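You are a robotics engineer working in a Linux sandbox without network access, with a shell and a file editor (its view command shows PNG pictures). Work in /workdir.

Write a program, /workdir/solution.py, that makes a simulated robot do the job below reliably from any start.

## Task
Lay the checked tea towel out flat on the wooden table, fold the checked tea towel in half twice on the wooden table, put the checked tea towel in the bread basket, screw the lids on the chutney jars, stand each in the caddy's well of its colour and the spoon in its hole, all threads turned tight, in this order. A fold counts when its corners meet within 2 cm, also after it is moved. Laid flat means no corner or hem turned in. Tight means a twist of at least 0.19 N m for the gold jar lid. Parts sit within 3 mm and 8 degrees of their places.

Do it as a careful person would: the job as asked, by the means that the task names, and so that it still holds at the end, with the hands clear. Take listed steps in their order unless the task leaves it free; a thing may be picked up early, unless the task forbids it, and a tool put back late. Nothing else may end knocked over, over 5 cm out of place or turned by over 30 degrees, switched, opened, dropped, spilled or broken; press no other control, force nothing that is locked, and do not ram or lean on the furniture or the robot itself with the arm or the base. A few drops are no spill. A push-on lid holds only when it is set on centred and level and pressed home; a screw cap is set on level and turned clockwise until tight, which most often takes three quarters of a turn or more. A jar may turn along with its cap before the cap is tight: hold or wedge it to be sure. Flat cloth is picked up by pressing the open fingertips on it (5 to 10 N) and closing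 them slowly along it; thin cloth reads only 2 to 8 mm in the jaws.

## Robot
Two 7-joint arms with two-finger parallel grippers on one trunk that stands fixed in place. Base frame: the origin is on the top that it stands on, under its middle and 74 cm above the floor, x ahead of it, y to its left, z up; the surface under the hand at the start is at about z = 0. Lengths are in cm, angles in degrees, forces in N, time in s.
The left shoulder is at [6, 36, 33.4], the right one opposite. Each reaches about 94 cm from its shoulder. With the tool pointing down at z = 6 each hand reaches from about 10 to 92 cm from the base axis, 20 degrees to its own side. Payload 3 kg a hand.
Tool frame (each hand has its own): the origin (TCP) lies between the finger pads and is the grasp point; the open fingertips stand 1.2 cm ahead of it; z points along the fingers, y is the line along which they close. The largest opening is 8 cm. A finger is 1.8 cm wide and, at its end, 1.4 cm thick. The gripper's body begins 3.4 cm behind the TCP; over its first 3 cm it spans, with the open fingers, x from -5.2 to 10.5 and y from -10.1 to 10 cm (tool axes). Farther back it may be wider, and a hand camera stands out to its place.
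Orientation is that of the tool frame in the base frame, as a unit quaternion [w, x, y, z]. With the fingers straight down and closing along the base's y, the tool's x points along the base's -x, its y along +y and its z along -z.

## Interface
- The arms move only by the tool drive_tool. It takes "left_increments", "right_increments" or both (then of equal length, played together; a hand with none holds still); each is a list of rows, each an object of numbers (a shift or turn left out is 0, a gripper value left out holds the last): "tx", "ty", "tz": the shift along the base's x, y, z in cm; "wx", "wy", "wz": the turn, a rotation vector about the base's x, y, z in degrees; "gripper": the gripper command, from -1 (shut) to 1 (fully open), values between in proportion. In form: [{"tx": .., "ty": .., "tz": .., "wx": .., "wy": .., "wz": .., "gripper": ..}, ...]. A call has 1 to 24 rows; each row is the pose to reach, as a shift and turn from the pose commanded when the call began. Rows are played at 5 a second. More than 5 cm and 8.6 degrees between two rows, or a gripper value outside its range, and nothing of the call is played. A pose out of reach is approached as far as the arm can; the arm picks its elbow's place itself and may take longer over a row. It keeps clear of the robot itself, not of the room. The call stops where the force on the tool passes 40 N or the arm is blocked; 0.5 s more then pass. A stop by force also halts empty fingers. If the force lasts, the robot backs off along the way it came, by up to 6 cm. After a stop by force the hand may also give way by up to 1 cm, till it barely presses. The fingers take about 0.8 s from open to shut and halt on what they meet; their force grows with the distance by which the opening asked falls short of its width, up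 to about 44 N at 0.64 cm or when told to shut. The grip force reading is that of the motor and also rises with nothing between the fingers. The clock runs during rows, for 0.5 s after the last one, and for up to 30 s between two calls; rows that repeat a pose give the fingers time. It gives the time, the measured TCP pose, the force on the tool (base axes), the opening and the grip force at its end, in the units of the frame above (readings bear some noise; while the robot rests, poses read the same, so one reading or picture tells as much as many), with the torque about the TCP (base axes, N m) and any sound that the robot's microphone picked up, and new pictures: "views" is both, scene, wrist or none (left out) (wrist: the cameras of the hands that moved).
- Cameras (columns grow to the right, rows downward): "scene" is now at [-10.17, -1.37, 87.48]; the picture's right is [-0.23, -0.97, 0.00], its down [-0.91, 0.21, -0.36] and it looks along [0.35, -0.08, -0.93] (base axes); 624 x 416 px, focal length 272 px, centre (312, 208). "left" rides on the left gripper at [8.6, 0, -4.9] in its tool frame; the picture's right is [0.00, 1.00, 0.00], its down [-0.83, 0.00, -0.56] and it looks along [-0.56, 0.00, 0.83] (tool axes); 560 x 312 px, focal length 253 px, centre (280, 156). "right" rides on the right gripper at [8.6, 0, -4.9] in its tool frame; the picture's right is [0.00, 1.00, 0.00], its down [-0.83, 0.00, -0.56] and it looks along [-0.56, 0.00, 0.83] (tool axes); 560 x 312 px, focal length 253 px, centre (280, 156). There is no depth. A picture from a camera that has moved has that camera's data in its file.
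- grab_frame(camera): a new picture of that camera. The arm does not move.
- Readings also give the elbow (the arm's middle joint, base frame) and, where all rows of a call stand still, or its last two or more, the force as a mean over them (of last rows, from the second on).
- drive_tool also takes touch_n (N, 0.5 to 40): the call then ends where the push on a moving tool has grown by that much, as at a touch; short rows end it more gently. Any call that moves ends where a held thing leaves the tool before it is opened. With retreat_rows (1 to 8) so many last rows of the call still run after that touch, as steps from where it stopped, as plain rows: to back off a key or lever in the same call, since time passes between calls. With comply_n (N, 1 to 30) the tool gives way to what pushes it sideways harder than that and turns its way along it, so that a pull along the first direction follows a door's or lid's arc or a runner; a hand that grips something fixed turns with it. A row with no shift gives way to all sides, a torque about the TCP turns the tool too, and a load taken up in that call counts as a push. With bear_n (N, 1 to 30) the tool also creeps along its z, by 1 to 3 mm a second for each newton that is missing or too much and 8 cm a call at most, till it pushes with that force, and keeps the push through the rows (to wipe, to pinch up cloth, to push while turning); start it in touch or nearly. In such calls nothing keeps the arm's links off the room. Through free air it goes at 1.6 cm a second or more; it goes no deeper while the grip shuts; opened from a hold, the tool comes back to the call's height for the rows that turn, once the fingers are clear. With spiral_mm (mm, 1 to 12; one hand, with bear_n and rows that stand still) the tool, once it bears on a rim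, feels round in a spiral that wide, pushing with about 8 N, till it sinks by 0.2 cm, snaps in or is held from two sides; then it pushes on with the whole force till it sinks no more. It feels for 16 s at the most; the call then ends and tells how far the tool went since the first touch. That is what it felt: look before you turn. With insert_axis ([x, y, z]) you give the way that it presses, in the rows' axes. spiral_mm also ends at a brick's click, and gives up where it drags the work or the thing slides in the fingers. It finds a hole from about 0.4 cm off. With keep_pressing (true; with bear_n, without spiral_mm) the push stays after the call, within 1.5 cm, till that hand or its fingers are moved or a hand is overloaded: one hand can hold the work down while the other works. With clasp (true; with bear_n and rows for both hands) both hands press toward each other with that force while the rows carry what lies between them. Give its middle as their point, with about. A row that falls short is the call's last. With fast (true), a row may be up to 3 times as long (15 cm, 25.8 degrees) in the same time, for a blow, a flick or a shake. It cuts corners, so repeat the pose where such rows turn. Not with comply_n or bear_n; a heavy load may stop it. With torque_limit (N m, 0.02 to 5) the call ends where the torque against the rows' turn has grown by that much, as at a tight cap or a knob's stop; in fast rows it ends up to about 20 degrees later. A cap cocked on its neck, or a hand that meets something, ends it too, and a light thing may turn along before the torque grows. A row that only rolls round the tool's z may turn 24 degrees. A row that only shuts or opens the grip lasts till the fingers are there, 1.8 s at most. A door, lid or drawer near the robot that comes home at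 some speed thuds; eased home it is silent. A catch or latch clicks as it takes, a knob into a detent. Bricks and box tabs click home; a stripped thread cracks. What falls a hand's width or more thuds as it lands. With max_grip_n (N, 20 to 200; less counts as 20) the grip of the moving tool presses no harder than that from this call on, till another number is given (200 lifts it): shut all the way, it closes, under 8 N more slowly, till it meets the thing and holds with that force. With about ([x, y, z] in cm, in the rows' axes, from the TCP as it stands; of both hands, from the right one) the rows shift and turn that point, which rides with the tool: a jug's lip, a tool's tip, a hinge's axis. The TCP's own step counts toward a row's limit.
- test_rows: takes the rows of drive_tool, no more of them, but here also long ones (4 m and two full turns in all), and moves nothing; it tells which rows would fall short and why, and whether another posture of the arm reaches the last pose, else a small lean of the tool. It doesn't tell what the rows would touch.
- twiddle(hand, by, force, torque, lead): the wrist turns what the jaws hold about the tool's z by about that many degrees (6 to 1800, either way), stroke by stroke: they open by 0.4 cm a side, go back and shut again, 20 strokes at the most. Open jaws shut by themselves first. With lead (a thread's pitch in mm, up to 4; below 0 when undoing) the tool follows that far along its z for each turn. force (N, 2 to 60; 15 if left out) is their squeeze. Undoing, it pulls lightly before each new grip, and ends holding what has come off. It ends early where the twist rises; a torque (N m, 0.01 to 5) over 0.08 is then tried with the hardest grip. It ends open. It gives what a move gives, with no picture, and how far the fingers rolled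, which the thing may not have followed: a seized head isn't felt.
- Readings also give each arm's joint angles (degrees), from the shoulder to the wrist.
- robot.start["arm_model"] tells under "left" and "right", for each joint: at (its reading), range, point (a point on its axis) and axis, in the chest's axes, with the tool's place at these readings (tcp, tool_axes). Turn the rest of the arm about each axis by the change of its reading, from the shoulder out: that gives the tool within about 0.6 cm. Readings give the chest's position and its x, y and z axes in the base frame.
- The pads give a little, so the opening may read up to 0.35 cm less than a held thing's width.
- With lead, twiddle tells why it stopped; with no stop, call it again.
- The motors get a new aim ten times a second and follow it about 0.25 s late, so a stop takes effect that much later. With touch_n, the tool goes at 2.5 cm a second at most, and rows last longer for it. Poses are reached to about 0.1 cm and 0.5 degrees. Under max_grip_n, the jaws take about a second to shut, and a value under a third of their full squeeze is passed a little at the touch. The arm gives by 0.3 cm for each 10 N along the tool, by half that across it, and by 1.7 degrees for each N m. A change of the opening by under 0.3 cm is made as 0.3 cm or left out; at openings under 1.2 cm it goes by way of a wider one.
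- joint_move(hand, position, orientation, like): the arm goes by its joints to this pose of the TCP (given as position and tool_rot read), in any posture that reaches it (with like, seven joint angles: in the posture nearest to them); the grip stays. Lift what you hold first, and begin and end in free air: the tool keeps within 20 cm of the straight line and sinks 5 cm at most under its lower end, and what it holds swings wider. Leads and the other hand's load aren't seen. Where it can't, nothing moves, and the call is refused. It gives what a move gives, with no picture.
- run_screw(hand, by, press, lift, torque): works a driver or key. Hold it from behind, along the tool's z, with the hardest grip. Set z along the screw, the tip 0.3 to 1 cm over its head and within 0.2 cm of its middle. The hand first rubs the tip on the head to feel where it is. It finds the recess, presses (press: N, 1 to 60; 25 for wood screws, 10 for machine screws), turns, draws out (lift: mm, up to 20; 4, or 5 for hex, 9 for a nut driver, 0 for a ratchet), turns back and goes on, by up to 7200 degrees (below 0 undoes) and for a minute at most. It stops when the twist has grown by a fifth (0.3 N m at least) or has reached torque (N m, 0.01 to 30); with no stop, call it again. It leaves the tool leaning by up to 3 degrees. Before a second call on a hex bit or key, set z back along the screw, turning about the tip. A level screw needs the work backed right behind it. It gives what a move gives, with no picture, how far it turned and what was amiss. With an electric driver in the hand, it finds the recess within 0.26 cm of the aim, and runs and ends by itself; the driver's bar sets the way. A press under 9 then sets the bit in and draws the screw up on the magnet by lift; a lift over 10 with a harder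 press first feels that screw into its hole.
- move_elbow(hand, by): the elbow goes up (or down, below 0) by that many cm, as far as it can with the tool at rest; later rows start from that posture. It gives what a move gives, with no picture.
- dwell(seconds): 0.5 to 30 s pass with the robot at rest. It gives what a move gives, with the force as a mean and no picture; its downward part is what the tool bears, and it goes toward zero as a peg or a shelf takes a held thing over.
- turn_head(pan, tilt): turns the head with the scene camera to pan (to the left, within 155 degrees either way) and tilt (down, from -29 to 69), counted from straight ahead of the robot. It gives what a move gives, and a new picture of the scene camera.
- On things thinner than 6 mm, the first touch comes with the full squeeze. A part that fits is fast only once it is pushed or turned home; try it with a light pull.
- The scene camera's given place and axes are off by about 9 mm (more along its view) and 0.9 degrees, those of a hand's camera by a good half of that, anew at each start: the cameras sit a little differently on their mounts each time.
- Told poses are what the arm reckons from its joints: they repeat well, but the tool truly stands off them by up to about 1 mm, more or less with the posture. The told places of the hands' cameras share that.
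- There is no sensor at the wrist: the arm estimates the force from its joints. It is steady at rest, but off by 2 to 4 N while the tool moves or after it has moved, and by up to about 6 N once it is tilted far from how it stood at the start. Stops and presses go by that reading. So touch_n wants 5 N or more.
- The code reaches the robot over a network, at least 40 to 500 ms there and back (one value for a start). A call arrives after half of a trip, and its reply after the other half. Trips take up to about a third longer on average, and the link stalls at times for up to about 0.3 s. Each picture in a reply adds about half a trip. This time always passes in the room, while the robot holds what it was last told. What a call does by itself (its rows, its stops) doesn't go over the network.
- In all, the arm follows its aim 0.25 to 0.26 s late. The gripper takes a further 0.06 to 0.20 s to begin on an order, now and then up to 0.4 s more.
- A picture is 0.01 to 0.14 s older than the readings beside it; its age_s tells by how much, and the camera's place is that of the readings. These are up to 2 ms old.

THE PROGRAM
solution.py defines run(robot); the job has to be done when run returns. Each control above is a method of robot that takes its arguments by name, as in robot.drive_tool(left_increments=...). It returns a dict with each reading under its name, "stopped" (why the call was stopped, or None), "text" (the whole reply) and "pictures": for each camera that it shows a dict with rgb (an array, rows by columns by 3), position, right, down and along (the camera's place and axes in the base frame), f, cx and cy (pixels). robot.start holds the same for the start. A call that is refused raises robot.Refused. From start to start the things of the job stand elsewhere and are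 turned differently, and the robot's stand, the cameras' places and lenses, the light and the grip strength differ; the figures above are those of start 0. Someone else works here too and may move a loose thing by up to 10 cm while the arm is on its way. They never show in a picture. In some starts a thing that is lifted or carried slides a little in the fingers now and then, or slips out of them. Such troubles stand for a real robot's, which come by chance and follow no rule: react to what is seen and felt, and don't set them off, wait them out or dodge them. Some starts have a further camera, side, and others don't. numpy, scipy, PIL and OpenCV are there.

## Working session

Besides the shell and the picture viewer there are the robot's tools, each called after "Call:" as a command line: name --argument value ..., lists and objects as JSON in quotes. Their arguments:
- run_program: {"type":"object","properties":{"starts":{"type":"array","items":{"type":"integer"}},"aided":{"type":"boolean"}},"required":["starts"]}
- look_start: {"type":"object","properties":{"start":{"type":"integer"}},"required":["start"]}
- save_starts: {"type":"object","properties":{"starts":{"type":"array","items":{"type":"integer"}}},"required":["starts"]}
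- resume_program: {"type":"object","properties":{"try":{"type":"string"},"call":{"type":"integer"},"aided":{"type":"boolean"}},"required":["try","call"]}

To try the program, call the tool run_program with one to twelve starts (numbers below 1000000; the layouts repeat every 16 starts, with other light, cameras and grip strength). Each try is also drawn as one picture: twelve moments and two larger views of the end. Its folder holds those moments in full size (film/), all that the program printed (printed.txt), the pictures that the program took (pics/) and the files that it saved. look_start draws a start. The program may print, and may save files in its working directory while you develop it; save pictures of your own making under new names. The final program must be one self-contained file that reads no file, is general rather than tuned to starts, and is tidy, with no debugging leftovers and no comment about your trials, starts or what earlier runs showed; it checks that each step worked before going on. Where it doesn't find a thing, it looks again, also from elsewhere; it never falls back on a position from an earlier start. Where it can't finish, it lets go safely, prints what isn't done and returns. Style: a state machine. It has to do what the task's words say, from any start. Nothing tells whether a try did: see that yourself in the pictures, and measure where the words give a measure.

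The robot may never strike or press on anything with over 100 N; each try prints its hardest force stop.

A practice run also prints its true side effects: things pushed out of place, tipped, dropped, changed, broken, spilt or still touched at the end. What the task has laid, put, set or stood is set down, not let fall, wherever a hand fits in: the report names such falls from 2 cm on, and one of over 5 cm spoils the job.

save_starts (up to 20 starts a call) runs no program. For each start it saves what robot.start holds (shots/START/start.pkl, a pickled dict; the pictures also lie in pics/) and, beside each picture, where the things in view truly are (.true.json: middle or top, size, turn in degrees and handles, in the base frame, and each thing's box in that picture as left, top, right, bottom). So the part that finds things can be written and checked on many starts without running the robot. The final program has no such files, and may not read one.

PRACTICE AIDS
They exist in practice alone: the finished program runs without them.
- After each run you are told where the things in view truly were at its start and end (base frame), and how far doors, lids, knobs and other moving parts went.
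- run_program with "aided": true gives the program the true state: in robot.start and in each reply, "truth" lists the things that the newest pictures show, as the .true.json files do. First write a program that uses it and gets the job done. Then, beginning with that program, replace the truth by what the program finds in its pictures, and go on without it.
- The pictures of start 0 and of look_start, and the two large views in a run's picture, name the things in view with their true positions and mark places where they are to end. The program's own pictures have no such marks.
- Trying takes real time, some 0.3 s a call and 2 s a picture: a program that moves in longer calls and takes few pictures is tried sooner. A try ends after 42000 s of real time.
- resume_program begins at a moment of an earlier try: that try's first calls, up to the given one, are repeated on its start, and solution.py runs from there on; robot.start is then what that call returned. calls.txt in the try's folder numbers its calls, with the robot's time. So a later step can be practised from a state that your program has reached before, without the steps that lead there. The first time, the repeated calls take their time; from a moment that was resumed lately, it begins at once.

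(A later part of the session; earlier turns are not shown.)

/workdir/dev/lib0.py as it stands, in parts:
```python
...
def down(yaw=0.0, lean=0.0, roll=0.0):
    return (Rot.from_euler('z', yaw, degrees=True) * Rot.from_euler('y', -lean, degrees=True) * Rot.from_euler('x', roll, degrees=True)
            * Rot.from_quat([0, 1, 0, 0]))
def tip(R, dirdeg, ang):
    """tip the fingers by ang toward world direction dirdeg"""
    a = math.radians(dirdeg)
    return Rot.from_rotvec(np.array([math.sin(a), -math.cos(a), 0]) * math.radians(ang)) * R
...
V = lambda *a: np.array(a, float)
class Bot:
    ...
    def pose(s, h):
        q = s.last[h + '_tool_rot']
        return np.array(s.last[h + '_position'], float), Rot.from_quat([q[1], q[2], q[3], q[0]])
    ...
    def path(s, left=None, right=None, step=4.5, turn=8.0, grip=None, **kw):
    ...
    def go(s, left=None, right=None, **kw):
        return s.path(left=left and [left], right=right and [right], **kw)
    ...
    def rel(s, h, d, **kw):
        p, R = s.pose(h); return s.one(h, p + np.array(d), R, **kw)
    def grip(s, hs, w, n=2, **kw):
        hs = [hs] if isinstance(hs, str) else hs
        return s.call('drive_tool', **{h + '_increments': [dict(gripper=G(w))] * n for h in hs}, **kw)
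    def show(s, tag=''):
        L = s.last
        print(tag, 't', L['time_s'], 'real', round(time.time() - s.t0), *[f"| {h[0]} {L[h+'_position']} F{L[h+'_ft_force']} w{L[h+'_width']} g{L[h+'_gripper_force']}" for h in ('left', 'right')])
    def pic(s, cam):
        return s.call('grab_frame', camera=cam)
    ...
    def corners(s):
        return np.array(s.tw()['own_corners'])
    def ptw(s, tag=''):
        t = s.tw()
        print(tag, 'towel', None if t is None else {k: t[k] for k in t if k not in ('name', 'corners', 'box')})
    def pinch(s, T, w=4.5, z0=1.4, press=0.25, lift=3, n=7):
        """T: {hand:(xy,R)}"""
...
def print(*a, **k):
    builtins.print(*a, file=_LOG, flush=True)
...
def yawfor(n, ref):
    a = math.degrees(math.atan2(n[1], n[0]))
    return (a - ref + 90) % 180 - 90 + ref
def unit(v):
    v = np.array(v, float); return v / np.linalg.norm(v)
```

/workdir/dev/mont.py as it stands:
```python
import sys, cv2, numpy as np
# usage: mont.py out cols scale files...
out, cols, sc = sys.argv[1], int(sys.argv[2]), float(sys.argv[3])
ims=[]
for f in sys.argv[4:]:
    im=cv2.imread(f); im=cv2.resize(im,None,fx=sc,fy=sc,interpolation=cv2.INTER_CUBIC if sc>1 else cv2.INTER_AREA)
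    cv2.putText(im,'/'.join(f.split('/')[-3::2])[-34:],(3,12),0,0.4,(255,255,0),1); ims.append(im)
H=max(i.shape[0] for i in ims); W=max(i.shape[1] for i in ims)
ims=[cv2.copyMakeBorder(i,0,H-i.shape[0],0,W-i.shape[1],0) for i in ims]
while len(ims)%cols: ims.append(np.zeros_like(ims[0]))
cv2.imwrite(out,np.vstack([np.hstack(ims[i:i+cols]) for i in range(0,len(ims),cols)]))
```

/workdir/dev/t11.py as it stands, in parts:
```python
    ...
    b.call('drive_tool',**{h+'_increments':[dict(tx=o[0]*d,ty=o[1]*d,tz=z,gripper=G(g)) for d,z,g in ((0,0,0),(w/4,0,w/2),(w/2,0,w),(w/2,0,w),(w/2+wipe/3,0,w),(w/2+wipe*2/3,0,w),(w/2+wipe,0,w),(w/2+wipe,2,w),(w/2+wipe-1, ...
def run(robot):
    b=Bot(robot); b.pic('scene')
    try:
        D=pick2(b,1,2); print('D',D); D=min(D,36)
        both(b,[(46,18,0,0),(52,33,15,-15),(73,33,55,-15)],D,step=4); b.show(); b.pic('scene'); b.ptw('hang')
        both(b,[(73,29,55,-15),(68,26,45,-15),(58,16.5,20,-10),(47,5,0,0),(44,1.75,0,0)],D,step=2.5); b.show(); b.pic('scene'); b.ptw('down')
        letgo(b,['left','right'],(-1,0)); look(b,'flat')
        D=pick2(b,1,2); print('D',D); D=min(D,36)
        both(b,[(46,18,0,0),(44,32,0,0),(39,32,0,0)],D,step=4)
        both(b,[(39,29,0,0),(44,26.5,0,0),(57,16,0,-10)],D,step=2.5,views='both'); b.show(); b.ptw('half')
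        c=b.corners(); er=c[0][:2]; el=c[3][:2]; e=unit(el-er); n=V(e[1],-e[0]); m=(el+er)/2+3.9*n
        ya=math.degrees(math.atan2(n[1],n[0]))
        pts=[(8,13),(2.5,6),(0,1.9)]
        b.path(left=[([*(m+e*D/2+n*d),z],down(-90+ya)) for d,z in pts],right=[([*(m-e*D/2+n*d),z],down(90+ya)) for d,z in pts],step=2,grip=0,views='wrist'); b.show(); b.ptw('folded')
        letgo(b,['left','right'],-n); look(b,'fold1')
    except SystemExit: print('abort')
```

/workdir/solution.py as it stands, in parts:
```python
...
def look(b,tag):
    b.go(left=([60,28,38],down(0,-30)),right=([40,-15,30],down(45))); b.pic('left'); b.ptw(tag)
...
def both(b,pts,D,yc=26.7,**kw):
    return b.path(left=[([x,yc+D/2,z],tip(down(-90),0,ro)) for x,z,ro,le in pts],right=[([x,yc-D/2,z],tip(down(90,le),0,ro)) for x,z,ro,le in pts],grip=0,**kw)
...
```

View /tmp/m.png

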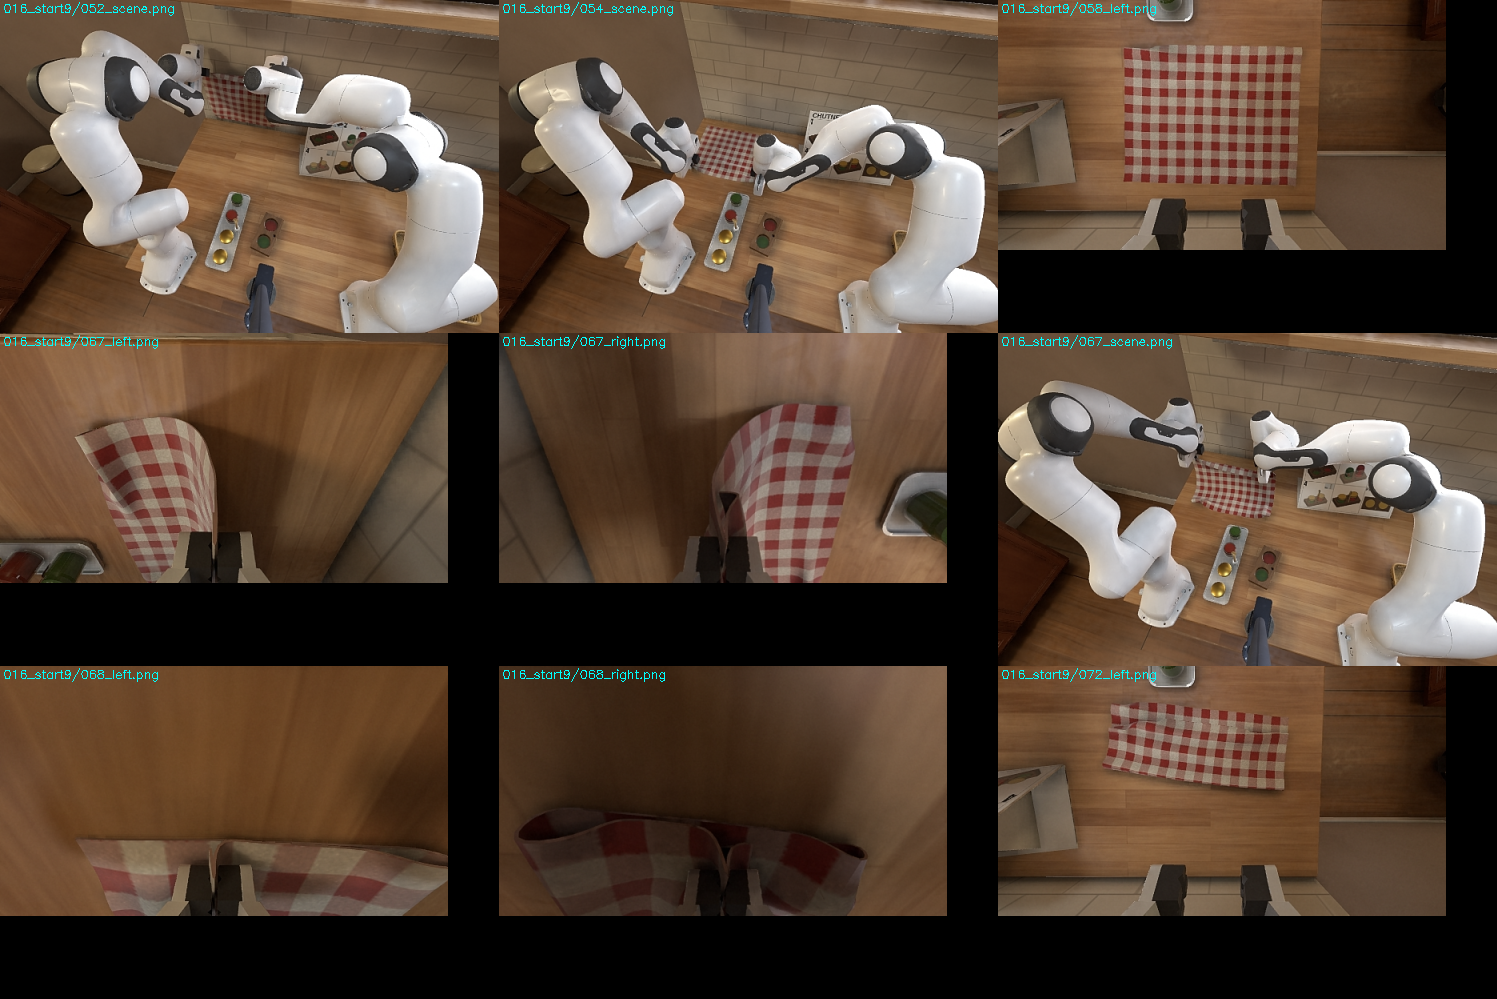

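```bash
cd /workdir && tail -26 runs/016_start9/calls.txt | tr '\n' ';'
python3 - <<'EOF'
s=open('/workdir/dev/t11.py').read()
open('/workdir/dev/t11lib.py','w').write(s[:s.index('def run(')]+'''
def variant():
    f='/workdir/dev/variant.txt'; k=int(open(f).read()); open(f,'w').write(str(k+1)); print('variant',k); return k
''')
EOF
echo 0 > dev/variant.txt
cat > dev/t12.py <<'EOF'
def run(robot):
    b=Bot(robot); b.pic('scene'); k=variant(); D=34.8
    c=b.corners(); er=c[0][:2]; el=c[3][:2]; e=unit(el-er); n=V(e[1],-e[0]); m=(el+er)/2+3.9*n
    ya=math.degrees(math.atan2(n[1],n[0]))
    z,ro,dx,after=[(3.3,0,0.2,(0,0)),(5.2,40,1.7,(5,0)),(2.7,18,0.4,(2.5,0.3)),(4.5,0,0.5,(4,1))][k]
    pts=[(8,14,0),(3,8.5,ro/2),(dx,z,ro)]
    b.path(left=[([*(m+e*D/2+n*d),z],tip(down(-90+ya),ya+180,r)) for d,z,r in pts],right=[([*(m-e*D/2+n*d),z],tip(down(90+ya),ya+180,r)) for d,z,r in pts],step=2,grip=0); b.show(); b.pic('scene'); b.ptw('folded')
    b.grip(['left','right'],5,n=1,views='wrist'); b.ptw('open')
    b.path(**{h:[(b.pose(h)[0]+V(*(-n*after[0]),after[1]),b.pose(h)[1]),(b.pose(h)[0]+V(*(-n*after[0]),10),b.pose(h)[1])] for h in ('left','right')},step=2,views='wrist'); b.ptw('away')
EOF
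cat dev/lib0.py dev/t11lib.py dev/t12.py > solution.py
```

```text
29 69.8 s drive_tool;30 73.0 s drive_tool;31 73.3 s grab_frame;32 76.2 s drive_tool;33 78.0 s drive_tool;34 80.8 s drive_tool;35 86.4 s drive_tool;36 87.5 s drive_tool;37 91.6 s drive_tool;38 91.7 s grab_frame;39 96.4 s drive_tool;40 96.5 s grab_frame;41 99.6 s drive_tool;42 103.3 s drive_tool;43 103.5 s grab_frame;44 106.5 s drive_tool;45 108.0 s drive_tool;46 110.8 s drive_tool;47 115.4 s drive_tool;48 117.4 s drive_tool;49 120.0 s drive_tool;50 123.0 s drive_tool;51 125.8 s drive_tool;52 128.8 s drive_tool;53 131.9 s drive_tool;54 132.0 s grab_frame;
```

Call:
resume_program --try "runs/016_start9" --call 50 --aided true

```text
start 9: the program ran to its end; ended at 130 s after 5 calls; force stops 1, the hardest at 70 N; side effects: none; picture: runs/017_start9/film.png
truly, at the start (base frame, cm): checked tea towel middle [22.6, -24.2, 1.8], its own corners [[19.6, -16.6, 0.1], [14.1, -22.2, 2.0], [29.0, -35.4, 0.3], [36.9, -20.6, 0.1]], 31% lying open; wooden table top [36.9, -26.2, 0.0], turned -90.0 degrees; wooden caddy middle [20.8, 2.0, 1.2], turned -101.0 degrees; cilantro chutney jar middle [31.1, 17.5, 3.0], turned -90.0 degrees; tomato chutney jar middle [23.3, 17.5, 3.0], turned -90.0 degrees; chutney spoon middle [19.4, 14.3, 6.3], turned -90.0 degrees; gold jar lid middle [15.5, 17.5, 1.1], turned -90.0 degrees; gold jar lid middle [7.7, 17.5, 1.1], turned -90.0 degrees; leaflet middle [63.1, -25.7, 13.3], turned -81.0 degrees; bread basket middle [21.0, -57.7, 2.0], turned -86.0 degrees
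truly, at the end (base frame, cm): checked tea towel middle [50.4, 23.4, 0.4], its own corners [[45.1, 4.7, 0.1], [50.3, 5.6, 0.2], [45.3, 43.1, 0.7], [41.3, 42.8, 0.1]], 53% lying open; wooden table top [36.9, -26.2, 0.0], turned -90.0 degrees; wooden caddy middle [20.8, 2.0, 1.2], turned -101.0 degrees; cilantro chutney jar middle [31.1, 17.5, 3.0], turned -90.0 degrees; tomato chutney jar middle [23.3, 17.5, 3.0], turned -90.0 degrees; chutney spoon middle [19.4, 14.3, 6.3], turned -90.0 degrees; gold jar lid middle [15.5, 17.5, 1.1], turned -90.0 degrees; gold jar lid middle [7.7, 17.5, 1.1], turned -90.0 degrees; narrow dish middle [19.4, 17.5, 1.3], turned -90.0 degrees; leaflet middle [64.2, -26.6, 13.3], turned -83.0 degrees
```

Call:
resume_program --try "runs/016_start9" --call 50 --aided true

```text
start 9: the program ran to its end; ended at 130 s after 5 calls; force stops 0; side effects: none; picture: runs/018_start9/film.png
truly, at the start (base frame, cm): checked tea towel middle [22.6, -24.2, 1.8], its own corners [[19.6, -16.6, 0.1], [14.1, -22.2, 2.0], [29.0, -35.4, 0.3], [36.9, -20.6, 0.1]], 31% lying open; wooden table top [36.9, -26.2, 0.0], turned -90.0 degrees; wooden caddy middle [20.8, 2.0, 1.2], turned -101.0 degrees; cilantro chutney jar middle [31.1, 17.5, 3.0], turned -90.0 degrees; tomato chutney jar middle [23.3, 17.5, 3.0], turned -90.0 degrees; chutney spoon middle [19.4, 14.3, 6.3], turned -90.0 degrees; gold jar lid middle [15.5, 17.5, 1.1], turned -90.0 degrees; gold jar lid middle [7.7, 17.5, 1.1], turned -90.0 degrees; leaflet middle [63.1, -25.7, 13.3], turned -81.0 degrees; bread basket middle [21.0, -57.7, 2.0], turned -86.0 degrees
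truly, at the end (base frame, cm): checked tea towel middle [49.6, 23.3, 0.5], its own corners [[44.5, 4.4, 0.1], [48.3, 5.0, 0.3], [42.8, 42.3, 0.3], [41.2, 42.9, 0.1]], 49% lying open; wooden table top [36.9, -26.2, 0.0], turned -90.0 degrees; wooden caddy middle [20.8, 2.0, 1.2], turned -101.0 degrees; cilantro chutney jar middle [31.1, 17.5, 3.0], turned -90.0 degrees; tomato chutney jar middle [23.3, 17.5, 3.0], turned -90.0 degrees; chutney spoon middle [19.4, 14.3, 6.3], turned -90.0 degrees; gold jar lid middle [15.5, 17.5, 1.1], turned -90.0 degrees; gold jar lid middle [7.7, 17.5, 1.1], turned -90.0 degrees; narrow dish middle [19.4, 17.5, 1.3], turned -90.0 degrees; leaflet middle [64.2, -26.6, 13.3], turned -83.0 degrees
```

Call:
resume_program --try "runs/016_start9" --call 50 --aided true

```text
start 9: the program ran to its end; ended at 130 s after 5 calls; force stops 0; side effects: none; picture: runs/019_start9/film.png
truly, at the start (base frame, cm): checked tea towel middle [22.6, -24.2, 1.8], its own corners [[19.6, -16.6, 0.1], [14.1, -22.2, 2.0], [29.0, -35.4, 0.3], [36.9, -20.6, 0.1]], 31% lying open; wooden table top [36.9, -26.2, 0.0], turned -90.0 degrees; wooden caddy middle [20.8, 2.0, 1.2], turned -101.0 degrees; cilantro chutney jar middle [31.1, 17.5, 3.0], turned -90.0 degrees; tomato chutney jar middle [23.3, 17.5, 3.0], turned -90.0 degrees; chutney spoon middle [19.4, 14.3, 6.3], turned -90.0 degrees; gold jar lid middle [15.5, 17.5, 1.1], turned -90.0 degrees; gold jar lid middle [7.7, 17.5, 1.1], turned -90.0 degrees; leaflet middle [63.1, -25.7, 13.3], turned -81.0 degrees; bread basket middle [21.0, -57.7, 2.0], turned -86.0 degrees
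truly, at the end (base frame, cm): checked tea towel middle [50.2, 23.4, 0.4], its own corners [[45.0, 4.6, 0.1], [49.7, 5.5, 0.3], [45.1, 43.2, 0.7], [41.3, 42.9, 0.1]], 52% lying open; wooden table top [36.9, -26.2, 0.0], turned -90.0 degrees; wooden caddy middle [20.8, 2.0, 1.2], turned -101.0 degrees; cilantro chutney jar middle [31.1, 17.5, 3.0], turned -90.0 degrees; tomato chutney jar middle [23.3, 17.5, 3.0], turned -90.0 degrees; chutney spoon middle [19.4, 14.3, 6.3], turned -90.0 degrees; gold jar lid middle [15.5, 17.5, 1.1], turned -90.0 degrees; gold jar lid middle [7.7, 17.5, 1.1], turned -90.0 degrees; narrow dish middle [19.4, 17.5, 1.3], turned -90.0 degrees; leaflet middle [64.2, -26.6, 13.3], turned -83.0 degrees
```

Call:
resume_program --try "runs/016_start9" --call 50 --aided true

```text
start 9: the program ran to its end; ended at 130 s after 5 calls; force stops 0; side effects: none; picture: runs/020_start9/film.png
truly, at the start (base frame, cm): checked tea towel middle [22.6, -24.2, 1.8], its own corners [[19.6, -16.6, 0.1], [14.1, -22.2, 2.0], [29.0, -35.4, 0.3], [36.9, -20.6, 0.1]], 31% lying open; wooden table top [36.9, -26.2, 0.0], turned -90.0 degrees; wooden caddy middle [20.8, 2.0, 1.2], turned -101.0 degrees; cilantro chutney jar middle [31.1, 17.5, 3.0], turned -90.0 degrees; tomato chutney jar middle [23.3, 17.5, 3.0], turned -90.0 degrees; chutney spoon middle [19.4, 14.3, 6.3], turned -90.0 degrees; gold jar lid middle [15.5, 17.5, 1.1], turned -90.0 degrees; gold jar lid middle [7.7, 17.5, 1.1], turned -90.0 degrees; leaflet middle [63.1, -25.7, 13.3], turned -81.0 degrees; bread basket middle [21.0, -57.7, 2.0], turned -86.0 degrees
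truly, at the end (base frame, cm): checked tea towel middle [50.2, 23.3, 0.4], its own corners [[45.0, 4.7, 0.1], [50.5, 5.7, 0.2], [44.8, 43.0, 0.6], [41.3, 42.9, 0.1]], 51% lying open; wooden table top [36.9, -26.2, 0.0], turned -90.0 degrees; wooden caddy middle [20.8, 2.0, 1.2], turned -101.0 degrees; cilantro chutney jar middle [31.1, 17.5, 3.0], turned -90.0 degrees; tomato chutney jar middle [23.3, 17.5, 3.0], turned -90.0 degrees; chutney spoon middle [19.4, 14.3, 6.3], turned -90.0 degrees; gold jar lid middle [15.5, 17.5, 1.1], turned -90.0 degrees; gold jar lid middle [7.7, 17.5, 1.1], turned -90.0 degrees; narrow dish middle [19.4, 17.5, 1.3], turned -90.0 degrees; leaflet middle [64.2, -26.6, 13.3], turned -83.0 degrees
```

```bash
cd /workdir; for r in 017 018 019 020; do grep -v '^ t ' runs/${r}_start9/log.txt | sed 's/.*own_corners//' | cut -c1-200; done; python3 dev/mont.py /tmp/m.png 4 0.6 $(for r in 017 018 019 020; do ls runs/${r}_start9/pics/*{left,right}.png | sort | tail -4; done)
```

```text
variant 0
': [[45.3, 5.0, 0.1], [50.1, 5.6, 0.3], [47.5, 43.3, 2.0], [41.3, 42.8, 0.1]], 'lies_open': 0.53}
': [[45.1, 4.7, 0.1], [50.3, 5.6, 0.2], [45.3, 43.1, 0.7], [41.3, 42.8, 0.1]], 'lies_open': 0.53}
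': [[45.1, 4.7, 0.1], [50.3, 5.6, 0.2], [45.3, 43.1, 0.7], [41.3, 42.8, 0.1]], 'lies_open': 0.53}
variant 1
': [[45.3, 5.0, 0.1], [49.4, 5.5, 2.3], [48.3, 43.4, 4.3], [41.3, 42.8, 0.1]], 'lies_open': 0.49}
': [[44.5, 4.4, 0.1], [48.3, 5.0, 0.3], [42.8, 42.3, 0.3], [41.2, 42.9, 0.1]], 'lies_open': 0.49}
': [[44.5, 4.4, 0.1], [48.3, 5.0, 0.3], [42.8, 42.3, 0.3], [41.2, 42.9, 0.1]], 'lies_open': 0.49}
variant 2
': [[45.2, 4.9, 0.1], [49.8, 5.4, 0.3], [47.4, 43.3, 1.5], [41.3, 42.8, 0.1]], 'lies_open': 0.51}
': [[45.0, 4.6, 0.1], [49.8, 5.4, 0.3], [45.3, 43.3, 0.7], [41.5, 43.0, 0.1]], 'lies_open': 0.52}
': [[45.0, 4.6, 0.1], [49.7, 5.5, 0.3], [45.1, 43.2, 0.7], [41.3, 42.9, 0.1]], 'lies_open': 0.52}
variant 3
': [[45.3, 5.0, 0.1], [50.2, 5.7, 1.0], [47.8, 43.3, 3.2], [41.3, 42.8, 0.1]], 'lies_open': 0.51}
': [[45.0, 4.7, 0.1], [50.5, 5.7, 0.2], [44.8, 43.0, 0.6], [41.3, 42.9, 0.1]], 'lies_open': 0.51}
': [[45.0, 4.7, 0.1], [50.5, 5.7, 0.2], [44.8, 43.0, 0.6], [41.3, 42.9, 0.1]], 'lies_open': 0.51}
```

View /tmp/m.png

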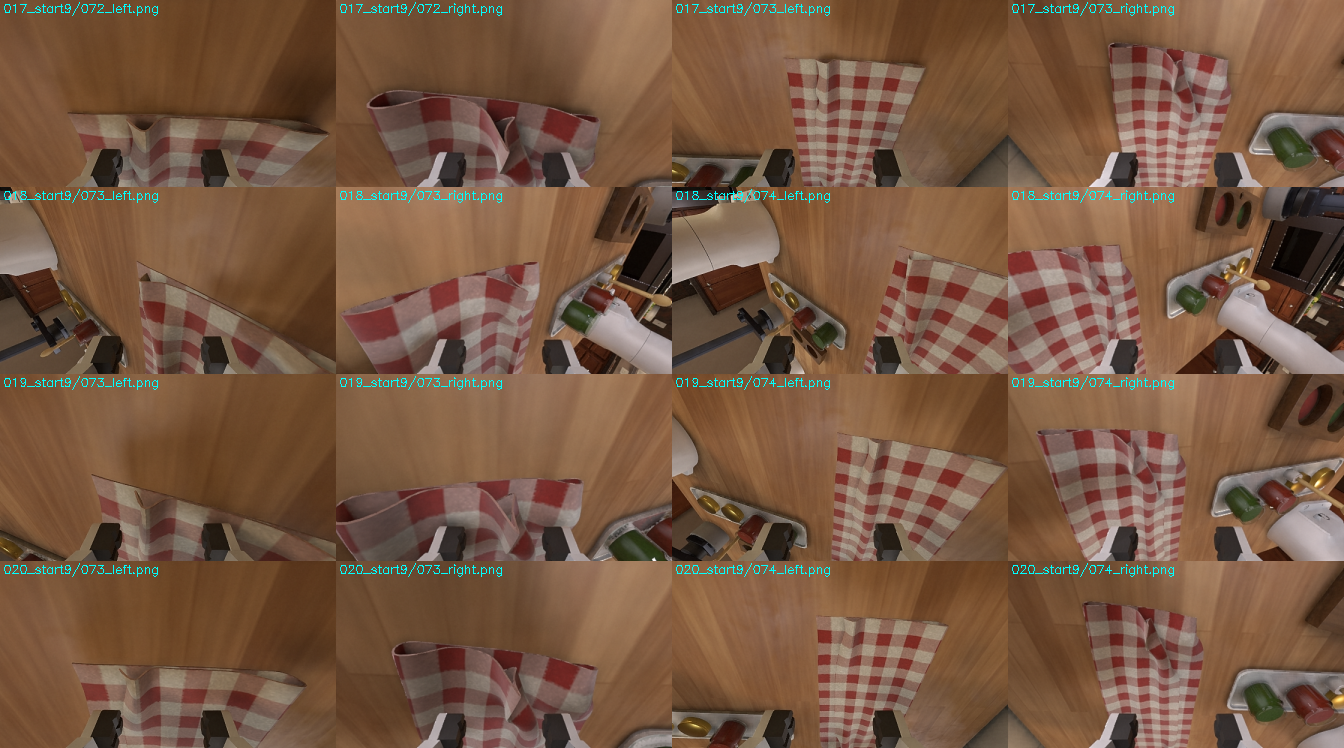

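```bash
cd /workdir
cat > dev/t13.py <<'EOF'
def run(robot):
    b=Bot(robot); b.pic('left'); b.ptw()
    try:
        c=b.corners(); e=unit(c[3][:2]-c[0][:2]); n=V(e[1],-e[0]); m=(c[0][:2]+c[3][:2])/2-16*n
        pr=m-14.5*e; pl=m+14.5*e; Rr=down(yawfor(e,90),-12); Rl=down(yawfor(e,-90),-12)
        b.go(left=([*pl,18],Rl),right=([*pr,18],Rr),grip=4.5,views='wrist')
        if not b.pinch({'left':(pl,Rl),'right':(pr,Rr)},z0=1.5): raise SystemExit
        D=29
        both(b,[(56,12,0,-12),(60,21,0,-12)],D,step=3,views='wrist'); b.ptw('hang')
        both(b,[(60,17,0,-12),(55,14,10,-12),(45,5,15,-12),(42,3,15,-5)],D,step=2,views='wrist'); b.ptw('down')
        b.grip(['left','right'],3,n=1)
        b.path(**{h:[(b.pose(h)[0]+V(0,0,12),b.pose(h)[1])] for h in ('left','right')})
        look(b,'fold1')
        c=b.corners(); er=(c[0]+c[1])[:2]/2; el=(c[2]+c[3])[:2]/2; e=unit(el-er); n=V(e[1],-e[0]); m=(er+el)/2-8*n
        R=down(yawfor(n,0))
        b.go(left=([40,55,30],down(0)),right=([*m,18],R),grip=5)
        if not b.pinch({'right':(m,R)},w=5.5,z0=1.55): raise SystemExit
        b.path(right=[([*m,12],R),([48,30,24],down(0,10))],step=3,grip=0); b.pic('scene'); b.ptw('hang2')
        b.path(right=[([48,33,21],tip(down(0,10),90,15)),([48,28,18],tip(down(0,10),90,15)),([48,16,6],tip(down(0),90,15)),([48,13,3.2],tip(down(0),90,15))],step=2,grip=0,views='wrist'); b.ptw('down2')
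        b.grip('right',3.5,n=1); b.rel('right',[0,0,12])
        b.go(left=([52,26,28],down(0,-30)),right=([40,-15,30],down(45))); b.pic('left'); b.ptw('fold2')
    except SystemExit: print('abort')
EOF
cat dev/lib0.py dev/t11lib.py dev/t13.py > solution.py
```

```text
(no output)
```

Call:
resume_program --try "runs/016_start9" --call 43 --aided true

```text
start 9: the program ran to its end; ended at 162 s after 24 calls; force stops 1, the hardest at 70 N; side effects: none; picture: runs/021_start9/film.png
truly, at the start (base frame, cm): checked tea towel middle [22.6, -24.2, 1.8], its own corners [[19.6, -16.6, 0.1], [14.1, -22.2, 2.0], [29.0, -35.4, 0.3], [36.9, -20.6, 0.1]], 31% lying open; wooden table top [36.9, -26.2, 0.0], turned -90.0 degrees; wooden caddy middle [20.8, 2.0, 1.2], turned -101.0 degrees; cilantro chutney jar middle [31.1, 17.5, 3.0], turned -90.0 degrees; tomato chutney jar middle [23.3, 17.5, 3.0], turned -90.0 degrees; chutney spoon middle [19.4, 14.3, 6.3], turned -90.0 degrees; gold jar lid middle [15.5, 17.5, 1.1], turned -90.0 degrees; gold jar lid middle [7.7, 17.5, 1.1], turned -90.0 degrees; leaflet middle [63.1, -25.7, 13.3], turned -81.0 degrees; bread basket middle [21.0, -57.7, 2.0], turned -86.0 degrees
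truly, at the end (base frame, cm): checked tea towel middle [48.2, 24.1, 1.5], its own corners [[56.4, 29.5, 0.1], [48.5, 23.1, 0.1], [47.9, 37.9, 0.3], [55.2, 31.3, 1.7]], 25% lying open; wooden table top [36.9, -26.2, 0.0], turned -90.0 degrees; wooden caddy middle [20.8, 2.0, 1.2], turned -101.0 degrees; cilantro chutney jar middle [31.1, 17.5, 3.0], turned -90.0 degrees; tomato chutney jar middle [23.3, 17.5, 3.0], turned -90.0 degrees; chutney spoon middle [19.4, 14.3, 6.3], turned -90.0 degrees; gold jar lid middle [15.5, 17.5, 1.1], turned -90.0 degrees; gold jar lid middle [7.7, 17.5, 1.1], turned -90.0 degrees; leaflet middle [64.2, -26.6, 13.3], turned -83.0 degrees; narrow dish middle [19.4, 17.5, 1.3], turned -90.0 degrees
```

```bash
cd /workdir; r=021; grep -v '^ t ' runs/${r}_start9/log.txt | sed 's/towel.*own_corners//' | cut -c1-330; python3 dev/mont.py /tmp/m.png 4 0.6 $(ls runs/${r}_start9/pics/*.png | sort | tail -10)
```

```text
 ': [[71.1, 6.4, 0.7], [42.5, 7.7, 0.1], [40.7, 46.5, 0.1], [72.2, 46.0, 0.6]], 'lies_open': 0.99}
PINCH ['left', 'right'] [[56.1, 41.1], [55.3, 12.1]] [True, True] [(0.21, 31.2), (0.21, 29.9)] [(1.52, 6.7), (1.56, 6.6), [(1.53, 7.3, 0.66, 5.7), (1.56, 5.9, 0.21, 29.4)]] [] t 123.1
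hang ': [[62.5, 7.0, 5.8], [61.1, 7.0, 6.0], [57.8, 44.8, 5.2], [61.4, 44.3, 5.0]], 'lies_open': 0.1}
down ': [[56.0, 6.8, 1.4], [55.8, 7.0, 0.8], [55.9, 46.5, 0.3], [56.4, 45.9, 1.1]], 'lies_open': 0.48}
fold1 ': [[56.1, 6.8, 1.4], [55.9, 7.0, 0.7], [55.9, 46.5, 0.3], [56.4, 45.9, 1.2]], 'lies_open': 0.51}
PINCH ['right'] [[48.1, 26.6]] [True] [(0.21, 30.7)] [(1.47, 4.4), [(1.46, 5.8, 0.21, 30.6)]] [] t 150.2
hang2 ': [[56.2, 30.3, 4.8], [49.0, 24.4, 0.9], [49.6, 37.7, 0.6], [53.3, 33.9, 4.9]], 'lies_open': 0.13}
down2 ': [[56.4, 29.5, 0.1], [48.5, 23.1, 0.1], [47.9, 37.9, 0.3], [55.3, 31.3, 1.8]], 'lies_open': 0.25}
fold2 ': [[56.4, 29.5, 0.1], [48.5, 23.1, 0.1], [47.9, 37.9, 0.3], [55.2, 31.3, 1.7]], 'lies_open': 0.25}
```

View /tmp/m.png

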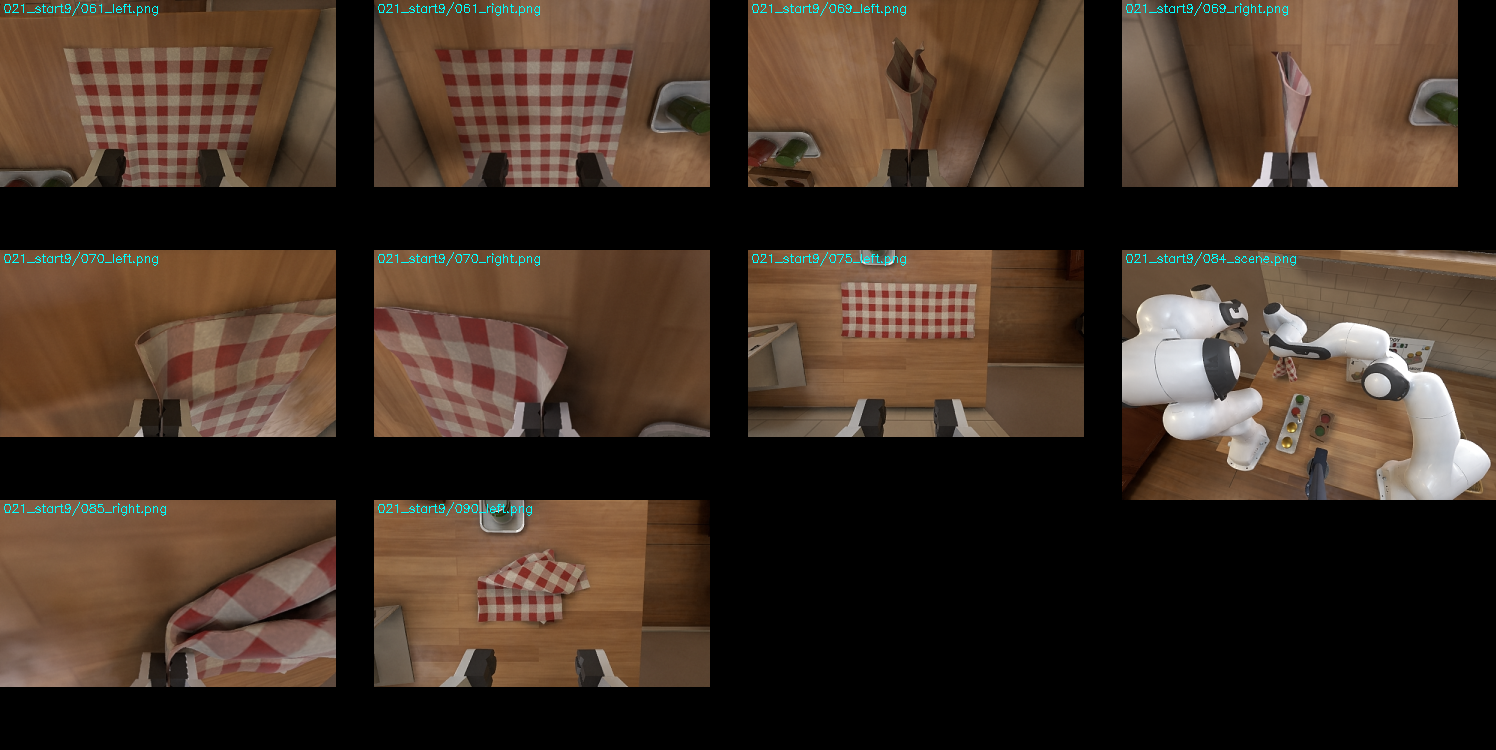

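```bash
cd /workdir && tail -25 runs/021_start9/calls.txt | tr '\n' ';'
echo 0 > dev/variant.txt
cat > dev/t14.py <<'EOF'
def run(robot):
    b=Bot(robot); b.pic('left'); b.ptw(); k=variant()
    try:
        c=b.corners(); er=(c[0]+c[1])[:2]/2; el=(c[2]+c[3])[:2]/2; e=unit(el-er); n=V(e[1],-e[0]); m0=(er+el)/2-16*n
        R=down(yawfor(n,0)); m=m0+n*[8,1.8,1.8,4.5][k]
        b.go(left=([48,54,24],down(-90,30)),right=([*m,18],R),grip=5)
        if not b.pinch({'right':(m,R)},w=[7.5,5.5,5.5,5.5][k],z0=1.5,press=[.36,.28,.28,.28][k],lift=0.5 if k==2 else 3): raise SystemExit
        b.pic('left')
        if k==2:
            b.grip('right',4.5,n=1); b.rel('right',[0,0,3]); b.pic('left'); m=m0+7.5*n
            if not b.pinch({'right':(m,R)},w=5,z0=1.5): raise SystemExit
            b.pic('left')
        x=m[0]
        b.path(right=[([*m,12],R),([x,30,26],down(0,10))],step=3,grip=0); b.pic('left'); b.ptw('hang2')
        b.path(right=[([x,33,22],tip(down(0,10),90,15)),([x,28,18],tip(down(0,10),90,15)),([x,16,6],tip(down(0),90,15)),([x,13,3.2],tip(down(0),90,15))],step=2,grip=0,views='wrist'); b.ptw('down2')
        b.grip('right',3.5,n=1); b.rel('right',[0,0,12])
        b.go(left=([52,26,28],down(0,-30)),right=([40,-15,30],down(45))); b.pic('left'); b.ptw('fold2')
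    except SystemExit: print('abort')
EOF
cat dev/lib0.py dev/t11lib.py dev/t14.py > solution.py
```

```text
43 103.5 s grab_frame;44 103.7 s grab_frame;45 107.0 s drive_tool;46 109.4 s drive_tool;47 112.7 s drive_tool;48 121.5 s drive_tool;49 123.1 s drive_tool;50 125.1 s drive_tool;51 128.9 s drive_tool;52 130.1 s drive_tool;53 132.2 s drive_tool;54 135.4 s drive_tool;55 135.5 s grab_frame;56 139.2 s drive_tool;57 140.6 s drive_tool;58 143.4 s drive_tool;59 148.2 s drive_tool;60 150.2 s drive_tool;61 152.4 s drive_tool;62 152.6 s grab_frame;63 156.8 s drive_tool;64 158.1 s drive_tool;65 159.3 s drive_tool;66 161.8 s drive_tool;67 162.0 s grab_frame;
```

Call:
resume_program --try "runs/021_start9" --call 55 --aided true

```text
start 9: the program ran to its end; ended at 162 s after 14 calls; force stops 0; side effects: none; picture: runs/022_start9/film.png
truly, at the start (base frame, cm): checked tea towel middle [22.6, -24.2, 1.8], its own corners [[19.6, -16.6, 0.1], [14.1, -22.2, 2.0], [29.0, -35.4, 0.3], [36.9, -20.6, 0.1]], 31% lying open; wooden table top [36.9, -26.2, 0.0], turned -90.0 degrees; wooden caddy middle [20.8, 2.0, 1.2], turned -101.0 degrees; cilantro chutney jar middle [31.1, 17.5, 3.0], turned -90.0 degrees; tomato chutney jar middle [23.3, 17.5, 3.0], turned -90.0 degrees; chutney spoon middle [19.4, 14.3, 6.3], turned -90.0 degrees; gold jar lid middle [15.5, 17.5, 1.1], turned -90.0 degrees; gold jar lid middle [7.7, 17.5, 1.1], turned -90.0 degrees; leaflet middle [63.1, -25.7, 13.3], turned -81.0 degrees; bread basket middle [21.0, -57.7, 2.0], turned -86.0 degrees
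truly, at the end (base frame, cm): checked tea towel middle [46.4, 23.7, 1.6], its own corners [[54.4, 27.5, 0.1], [44.1, 23.4, 1.0], [46.2, 33.7, 0.1], [53.0, 31.6, 0.3]], 27% lying open; wooden table top [36.9, -26.2, 0.0], turned -90.0 degrees; wooden caddy middle [20.8, 2.0, 1.2], turned -101.0 degrees; cilantro chutney jar middle [31.1, 17.5, 3.0], turned -90.0 degrees; tomato chutney jar middle [23.3, 17.5, 3.0], turned -90.0 degrees; chutney spoon middle [19.4, 14.3, 6.3], turned -90.0 degrees; gold jar lid middle [15.5, 17.5, 1.1], turned -90.0 degrees; gold jar lid middle [7.7, 17.5, 1.1], turned -90.0 degrees; leaflet middle [64.2, -26.6, 13.3], turned -83.0 degrees; narrow dish middle [19.4, 17.5, 1.3], turned -90.0 degrees
```

Call:
resume_program --try "runs/021_start9" --call 55 --aided true

```text
start 9: the program ran to its end; ended at 163 s after 14 calls; force stops 0; side effects: none; picture: runs/023_start9/film.png
truly, at the start (base frame, cm): checked tea towel middle [22.6, -24.2, 1.8], its own corners [[19.6, -16.6, 0.1], [14.1, -22.2, 2.0], [29.0, -35.4, 0.3], [36.9, -20.6, 0.1]], 31% lying open; wooden table top [36.9, -26.2, 0.0], turned -90.0 degrees; wooden caddy middle [20.8, 2.0, 1.2], turned -101.0 degrees; cilantro chutney jar middle [31.1, 17.5, 3.0], turned -90.0 degrees; tomato chutney jar middle [23.3, 17.5, 3.0], turned -90.0 degrees; chutney spoon middle [19.4, 14.3, 6.3], turned -90.0 degrees; gold jar lid middle [15.5, 17.5, 1.1], turned -90.0 degrees; gold jar lid middle [7.7, 17.5, 1.1], turned -90.0 degrees; leaflet middle [63.1, -25.7, 13.3], turned -81.0 degrees; bread basket middle [21.0, -57.7, 2.0], turned -86.0 degrees
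truly, at the end (base frame, cm): checked tea towel middle [46.0, 22.4, 1.4], its own corners [[47.3, 31.1, 0.1], [48.7, 33.2, 0.1], [50.6, 33.9, 0.1], [52.5, 33.1, 0.2]], 23% lying open; wooden table top [36.9, -26.2, 0.0], turned -90.0 degrees; wooden caddy middle [20.8, 2.0, 1.2], turned -101.0 degrees; cilantro chutney jar middle [31.1, 17.5, 3.0], turned -90.0 degrees; tomato chutney jar middle [23.3, 17.5, 3.0], turned -90.0 degrees; chutney spoon middle [19.4, 14.3, 6.3], turned -90.0 degrees; gold jar lid middle [15.5, 17.5, 1.1], turned -90.0 degrees; gold jar lid middle [7.7, 17.5, 1.1], turned -90.0 degrees; leaflet middle [64.2, -26.6, 13.3], turned -83.0 degrees; narrow dish middle [19.4, 17.5, 1.3], turned -90.0 degrees
```

Call:
resume_program --try "runs/021_start9" --call 55 --aided true

```text
start 9: the program ran to its end; ended at 177 s after 22 calls; force stops 0; side effects: none; picture: runs/024_start9/film.png
truly, at the start (base frame, cm): checked tea towel middle [22.6, -24.2, 1.8], its own corners [[19.6, -16.6, 0.1], [14.1, -22.2, 2.0], [29.0, -35.4, 0.3], [36.9, -20.6, 0.1]], 31% lying open; wooden table top [36.9, -26.2, 0.0], turned -90.0 degrees; wooden caddy middle [20.8, 2.0, 1.2], turned -101.0 degrees; cilantro chutney jar middle [31.1, 17.5, 3.0], turned -90.0 degrees; tomato chutney jar middle [23.3, 17.5, 3.0], turned -90.0 degrees; chutney spoon middle [19.4, 14.3, 6.3], turned -90.0 degrees; gold jar lid middle [15.5, 17.5, 1.1], turned -90.0 degrees; gold jar lid middle [7.7, 17.5, 1.1], turned -90.0 degrees; leaflet middle [63.1, -25.7, 13.3], turned -81.0 degrees; bread basket middle [21.0, -57.7, 2.0], turned -86.0 degrees
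truly, at the end (base frame, cm): checked tea towel middle [45.9, 23.9, 1.5], its own corners [[47.6, 31.5, 0.1], [44.6, 26.7, 0.1], [43.9, 36.4, 0.1], [50.6, 31.0, 1.1]], 24% lying open; wooden table top [36.9, -26.2, 0.0], turned -90.0 degrees; wooden caddy middle [20.8, 2.0, 1.2], turned -101.0 degrees; cilantro chutney jar middle [31.1, 17.5, 3.0], turned -90.0 degrees; tomato chutney jar middle [23.3, 17.5, 3.0], turned -90.0 degrees; chutney spoon middle [19.4, 14.3, 6.3], turned -90.0 degrees; gold jar lid middle [15.5, 17.5, 1.1], turned -90.0 degrees; gold jar lid middle [7.7, 17.5, 1.1], turned -90.0 degrees; leaflet middle [64.2, -26.6, 13.3], turned -83.0 degrees; narrow dish middle [19.4, 17.5, 1.3], turned -90.0 degrees
```

Call:
resume_program --try "runs/021_start9" --call 55 --aided true

```text
start 9: the program ran to its end; ended at 167 s after 14 calls; force stops 0; side effects: none; picture: runs/025_start9/film.png
truly, at the start (base frame, cm): checked tea towel middle [22.6, -24.2, 1.8], its own corners [[19.6, -16.6, 0.1], [14.1, -22.2, 2.0], [29.0, -35.4, 0.3], [36.9, -20.6, 0.1]], 31% lying open; wooden table top [36.9, -26.2, 0.0], turned -90.0 degrees; wooden caddy middle [20.8, 2.0, 1.2], turned -101.0 degrees; cilantro chutney jar middle [31.1, 17.5, 3.0], turned -90.0 degrees; tomato chutney jar middle [23.3, 17.5, 3.0], turned -90.0 degrees; chutney spoon middle [19.4, 14.3, 6.3], turned -90.0 degrees; gold jar lid middle [15.5, 17.5, 1.1], turned -90.0 degrees; gold jar lid middle [7.7, 17.5, 1.1], turned -90.0 degrees; leaflet middle [63.1, -25.7, 13.3], turned -81.0 degrees; bread basket middle [21.0, -57.7, 2.0], turned -86.0 degrees
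truly, at the end (base frame, cm): checked tea towel middle [44.9, 22.4, 1.5], its own corners [[48.4, 29.2, 0.1], [47.5, 27.7, 0.2], [45.9, 30.4, 0.2], [50.3, 32.9, 0.2]], 23% lying open; wooden table top [36.9, -26.2, 0.0], turned -90.0 degrees; wooden caddy middle [20.8, 2.0, 1.2], turned -101.0 degrees; cilantro chutney jar middle [31.1, 17.5, 3.0], turned -90.0 degrees; tomato chutney jar middle [23.3, 17.5, 3.0], turned -90.0 degrees; chutney spoon middle [19.4, 14.3, 6.3], turned -90.0 degrees; gold jar lid middle [15.5, 17.5, 1.1], turned -90.0 degrees; gold jar lid middle [7.7, 17.5, 1.1], turned -90.0 degrees; leaflet middle [64.2, -26.6, 13.3], turned -83.0 degrees; narrow dish middle [19.4, 17.5, 1.3], turned -90.0 degrees
```

```bash
cd /workdir; for r in 022 023 024 025; do grep -v '^ t ' runs/${r}_start9/log.txt | sed 's/towel.*own_corners//' | cut -c1-250; done; python3 dev/mont.py /tmp/m.png 4 0.6 $(for r in 022 023 024 025; do ls runs/${r}_start9/pics/*{left,right}.png | sort | tail -4; done)
```

```text
 ': [[56.1, 6.8, 1.4], [55.9, 7.0, 0.7], [55.9, 46.5, 0.3], [56.4, 45.9, 1.2]], 'lies_open': 0.51}
variant 0
PINCH ['right'] [[48.1, 26.6]] [True] [(1.01, 28.9)] [(1.47, 9.2), [(1.48, 7.3, 1.13, 31.0)]] [] t 148.7
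hang2 ': [[53.2, 26.7, 8.1], [46.1, 26.0, 0.1], [48.0, 34.2, 0.1], [53.6, 32.0, 6.1]], 'lies_open': 0.11}
down2 ': [[54.3, 27.2, 0.1], [44.1, 23.3, 1.0], [46.1, 33.7, 0.1], [52.9, 31.4, 0.4]], 'lies_open': 0.26}
fold2 ': [[54.4, 27.5, 0.1], [44.1, 23.4, 1.0], [46.2, 33.7, 0.1], [53.0, 31.6, 0.3]], 'lies_open': 0.27}
 ': [[56.1, 6.8, 1.4], [55.9, 7.0, 0.7], [55.9, 46.5, 0.3], [56.4, 45.9, 1.2]], 'lies_open': 0.51}
variant 1
PINCH ['right'] [[41.9, 26.6]] [True] [(0.36, 30.8)] [(1.43, 7.3), [(1.45, 5.9, 0.38, 31.1)]] [] t 149.4
hang2 ': [[48.0, 32.6, 4.5], [47.5, 34.1, 4.5], [48.2, 35.8, 4.5], [49.9, 36.6, 5.5]], 'lies_open': 0.1}
down2 ': [[47.3, 31.1, 0.1], [48.7, 33.1, 0.1], [50.5, 33.9, 0.1], [52.5, 33.0, 0.1]], 'lies_open': 0.22}
fold2 ': [[47.3, 31.1, 0.1], [48.7, 33.2, 0.1], [50.6, 33.9, 0.1], [52.5, 33.1, 0.2]], 'lies_open': 0.23}
 ': [[56.1, 6.8, 1.4], [55.9, 7.0, 0.7], [55.9, 46.5, 0.3], [56.4, 45.9, 1.2]], 'lies_open': 0.51}
variant 2
PINCH ['right'] [[41.9, 26.6]] [True] [(0.36, 30.8)] [(1.43, 7.3), [(1.45, 5.9, 0.38, 31.1)]] [] t 149.0
PINCH ['right'] [[47.6, 26.6]] [True] [(1.04, 27.0)] [(1.48, 4.8), [(1.48, 4.4, 1.06, 28.7)]] [] t 164.2
hang2 ': [[48.4, 29.1, 5.2], [44.6, 28.4, 0.2], [44.5, 35.8, 0.1], [51.0, 32.0, 7.1]], 'lies_open': 0.13}
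down2 ': [[47.7, 31.4, 0.1], [44.6, 26.7, 0.1], [43.9, 36.4, 0.1], [50.6, 30.9, 1.5]], 'lies_open': 0.23}
fold2 ': [[47.6, 31.5, 0.1], [44.6, 26.7, 0.1], [43.9, 36.4, 0.1], [50.6, 31.0, 1.1]], 'lies_open': 0.24}
 ': [[56.1, 6.8, 1.4], [55.9, 7.0, 0.7], [55.9, 46.5, 0.3], [56.4, 45.9, 1.2]], 'lies_open': 0.51}
variant 3
PINCH ['right'] [[44.6, 26.6]] [True] [(0.27, 31.0)] [(1.47, 6.7), [(1.49, 4.8, 0.78, 11.0)]] [] t 153.9
hang2 ': [[49.2, 29.2, 4.0], [47.6, 30.5, 1.6], [45.6, 31.7, 1.0], [50.2, 34.3, 4.5]], 'lies_open': 0.09}
down2 ': [[48.4, 29.2, 0.1], [47.5, 27.7, 0.2], [45.9, 30.4, 0.3], [50.2, 32.6, 0.2]], 'lies_open': 0.22}
fold2 ': [[48.4, 29.2, 0.1], [47.5, 27.7, 0.2], [45.9, 30.4, 0.2], [50.3, 32.9, 0.2]], 'lies_open': 0.23}
```

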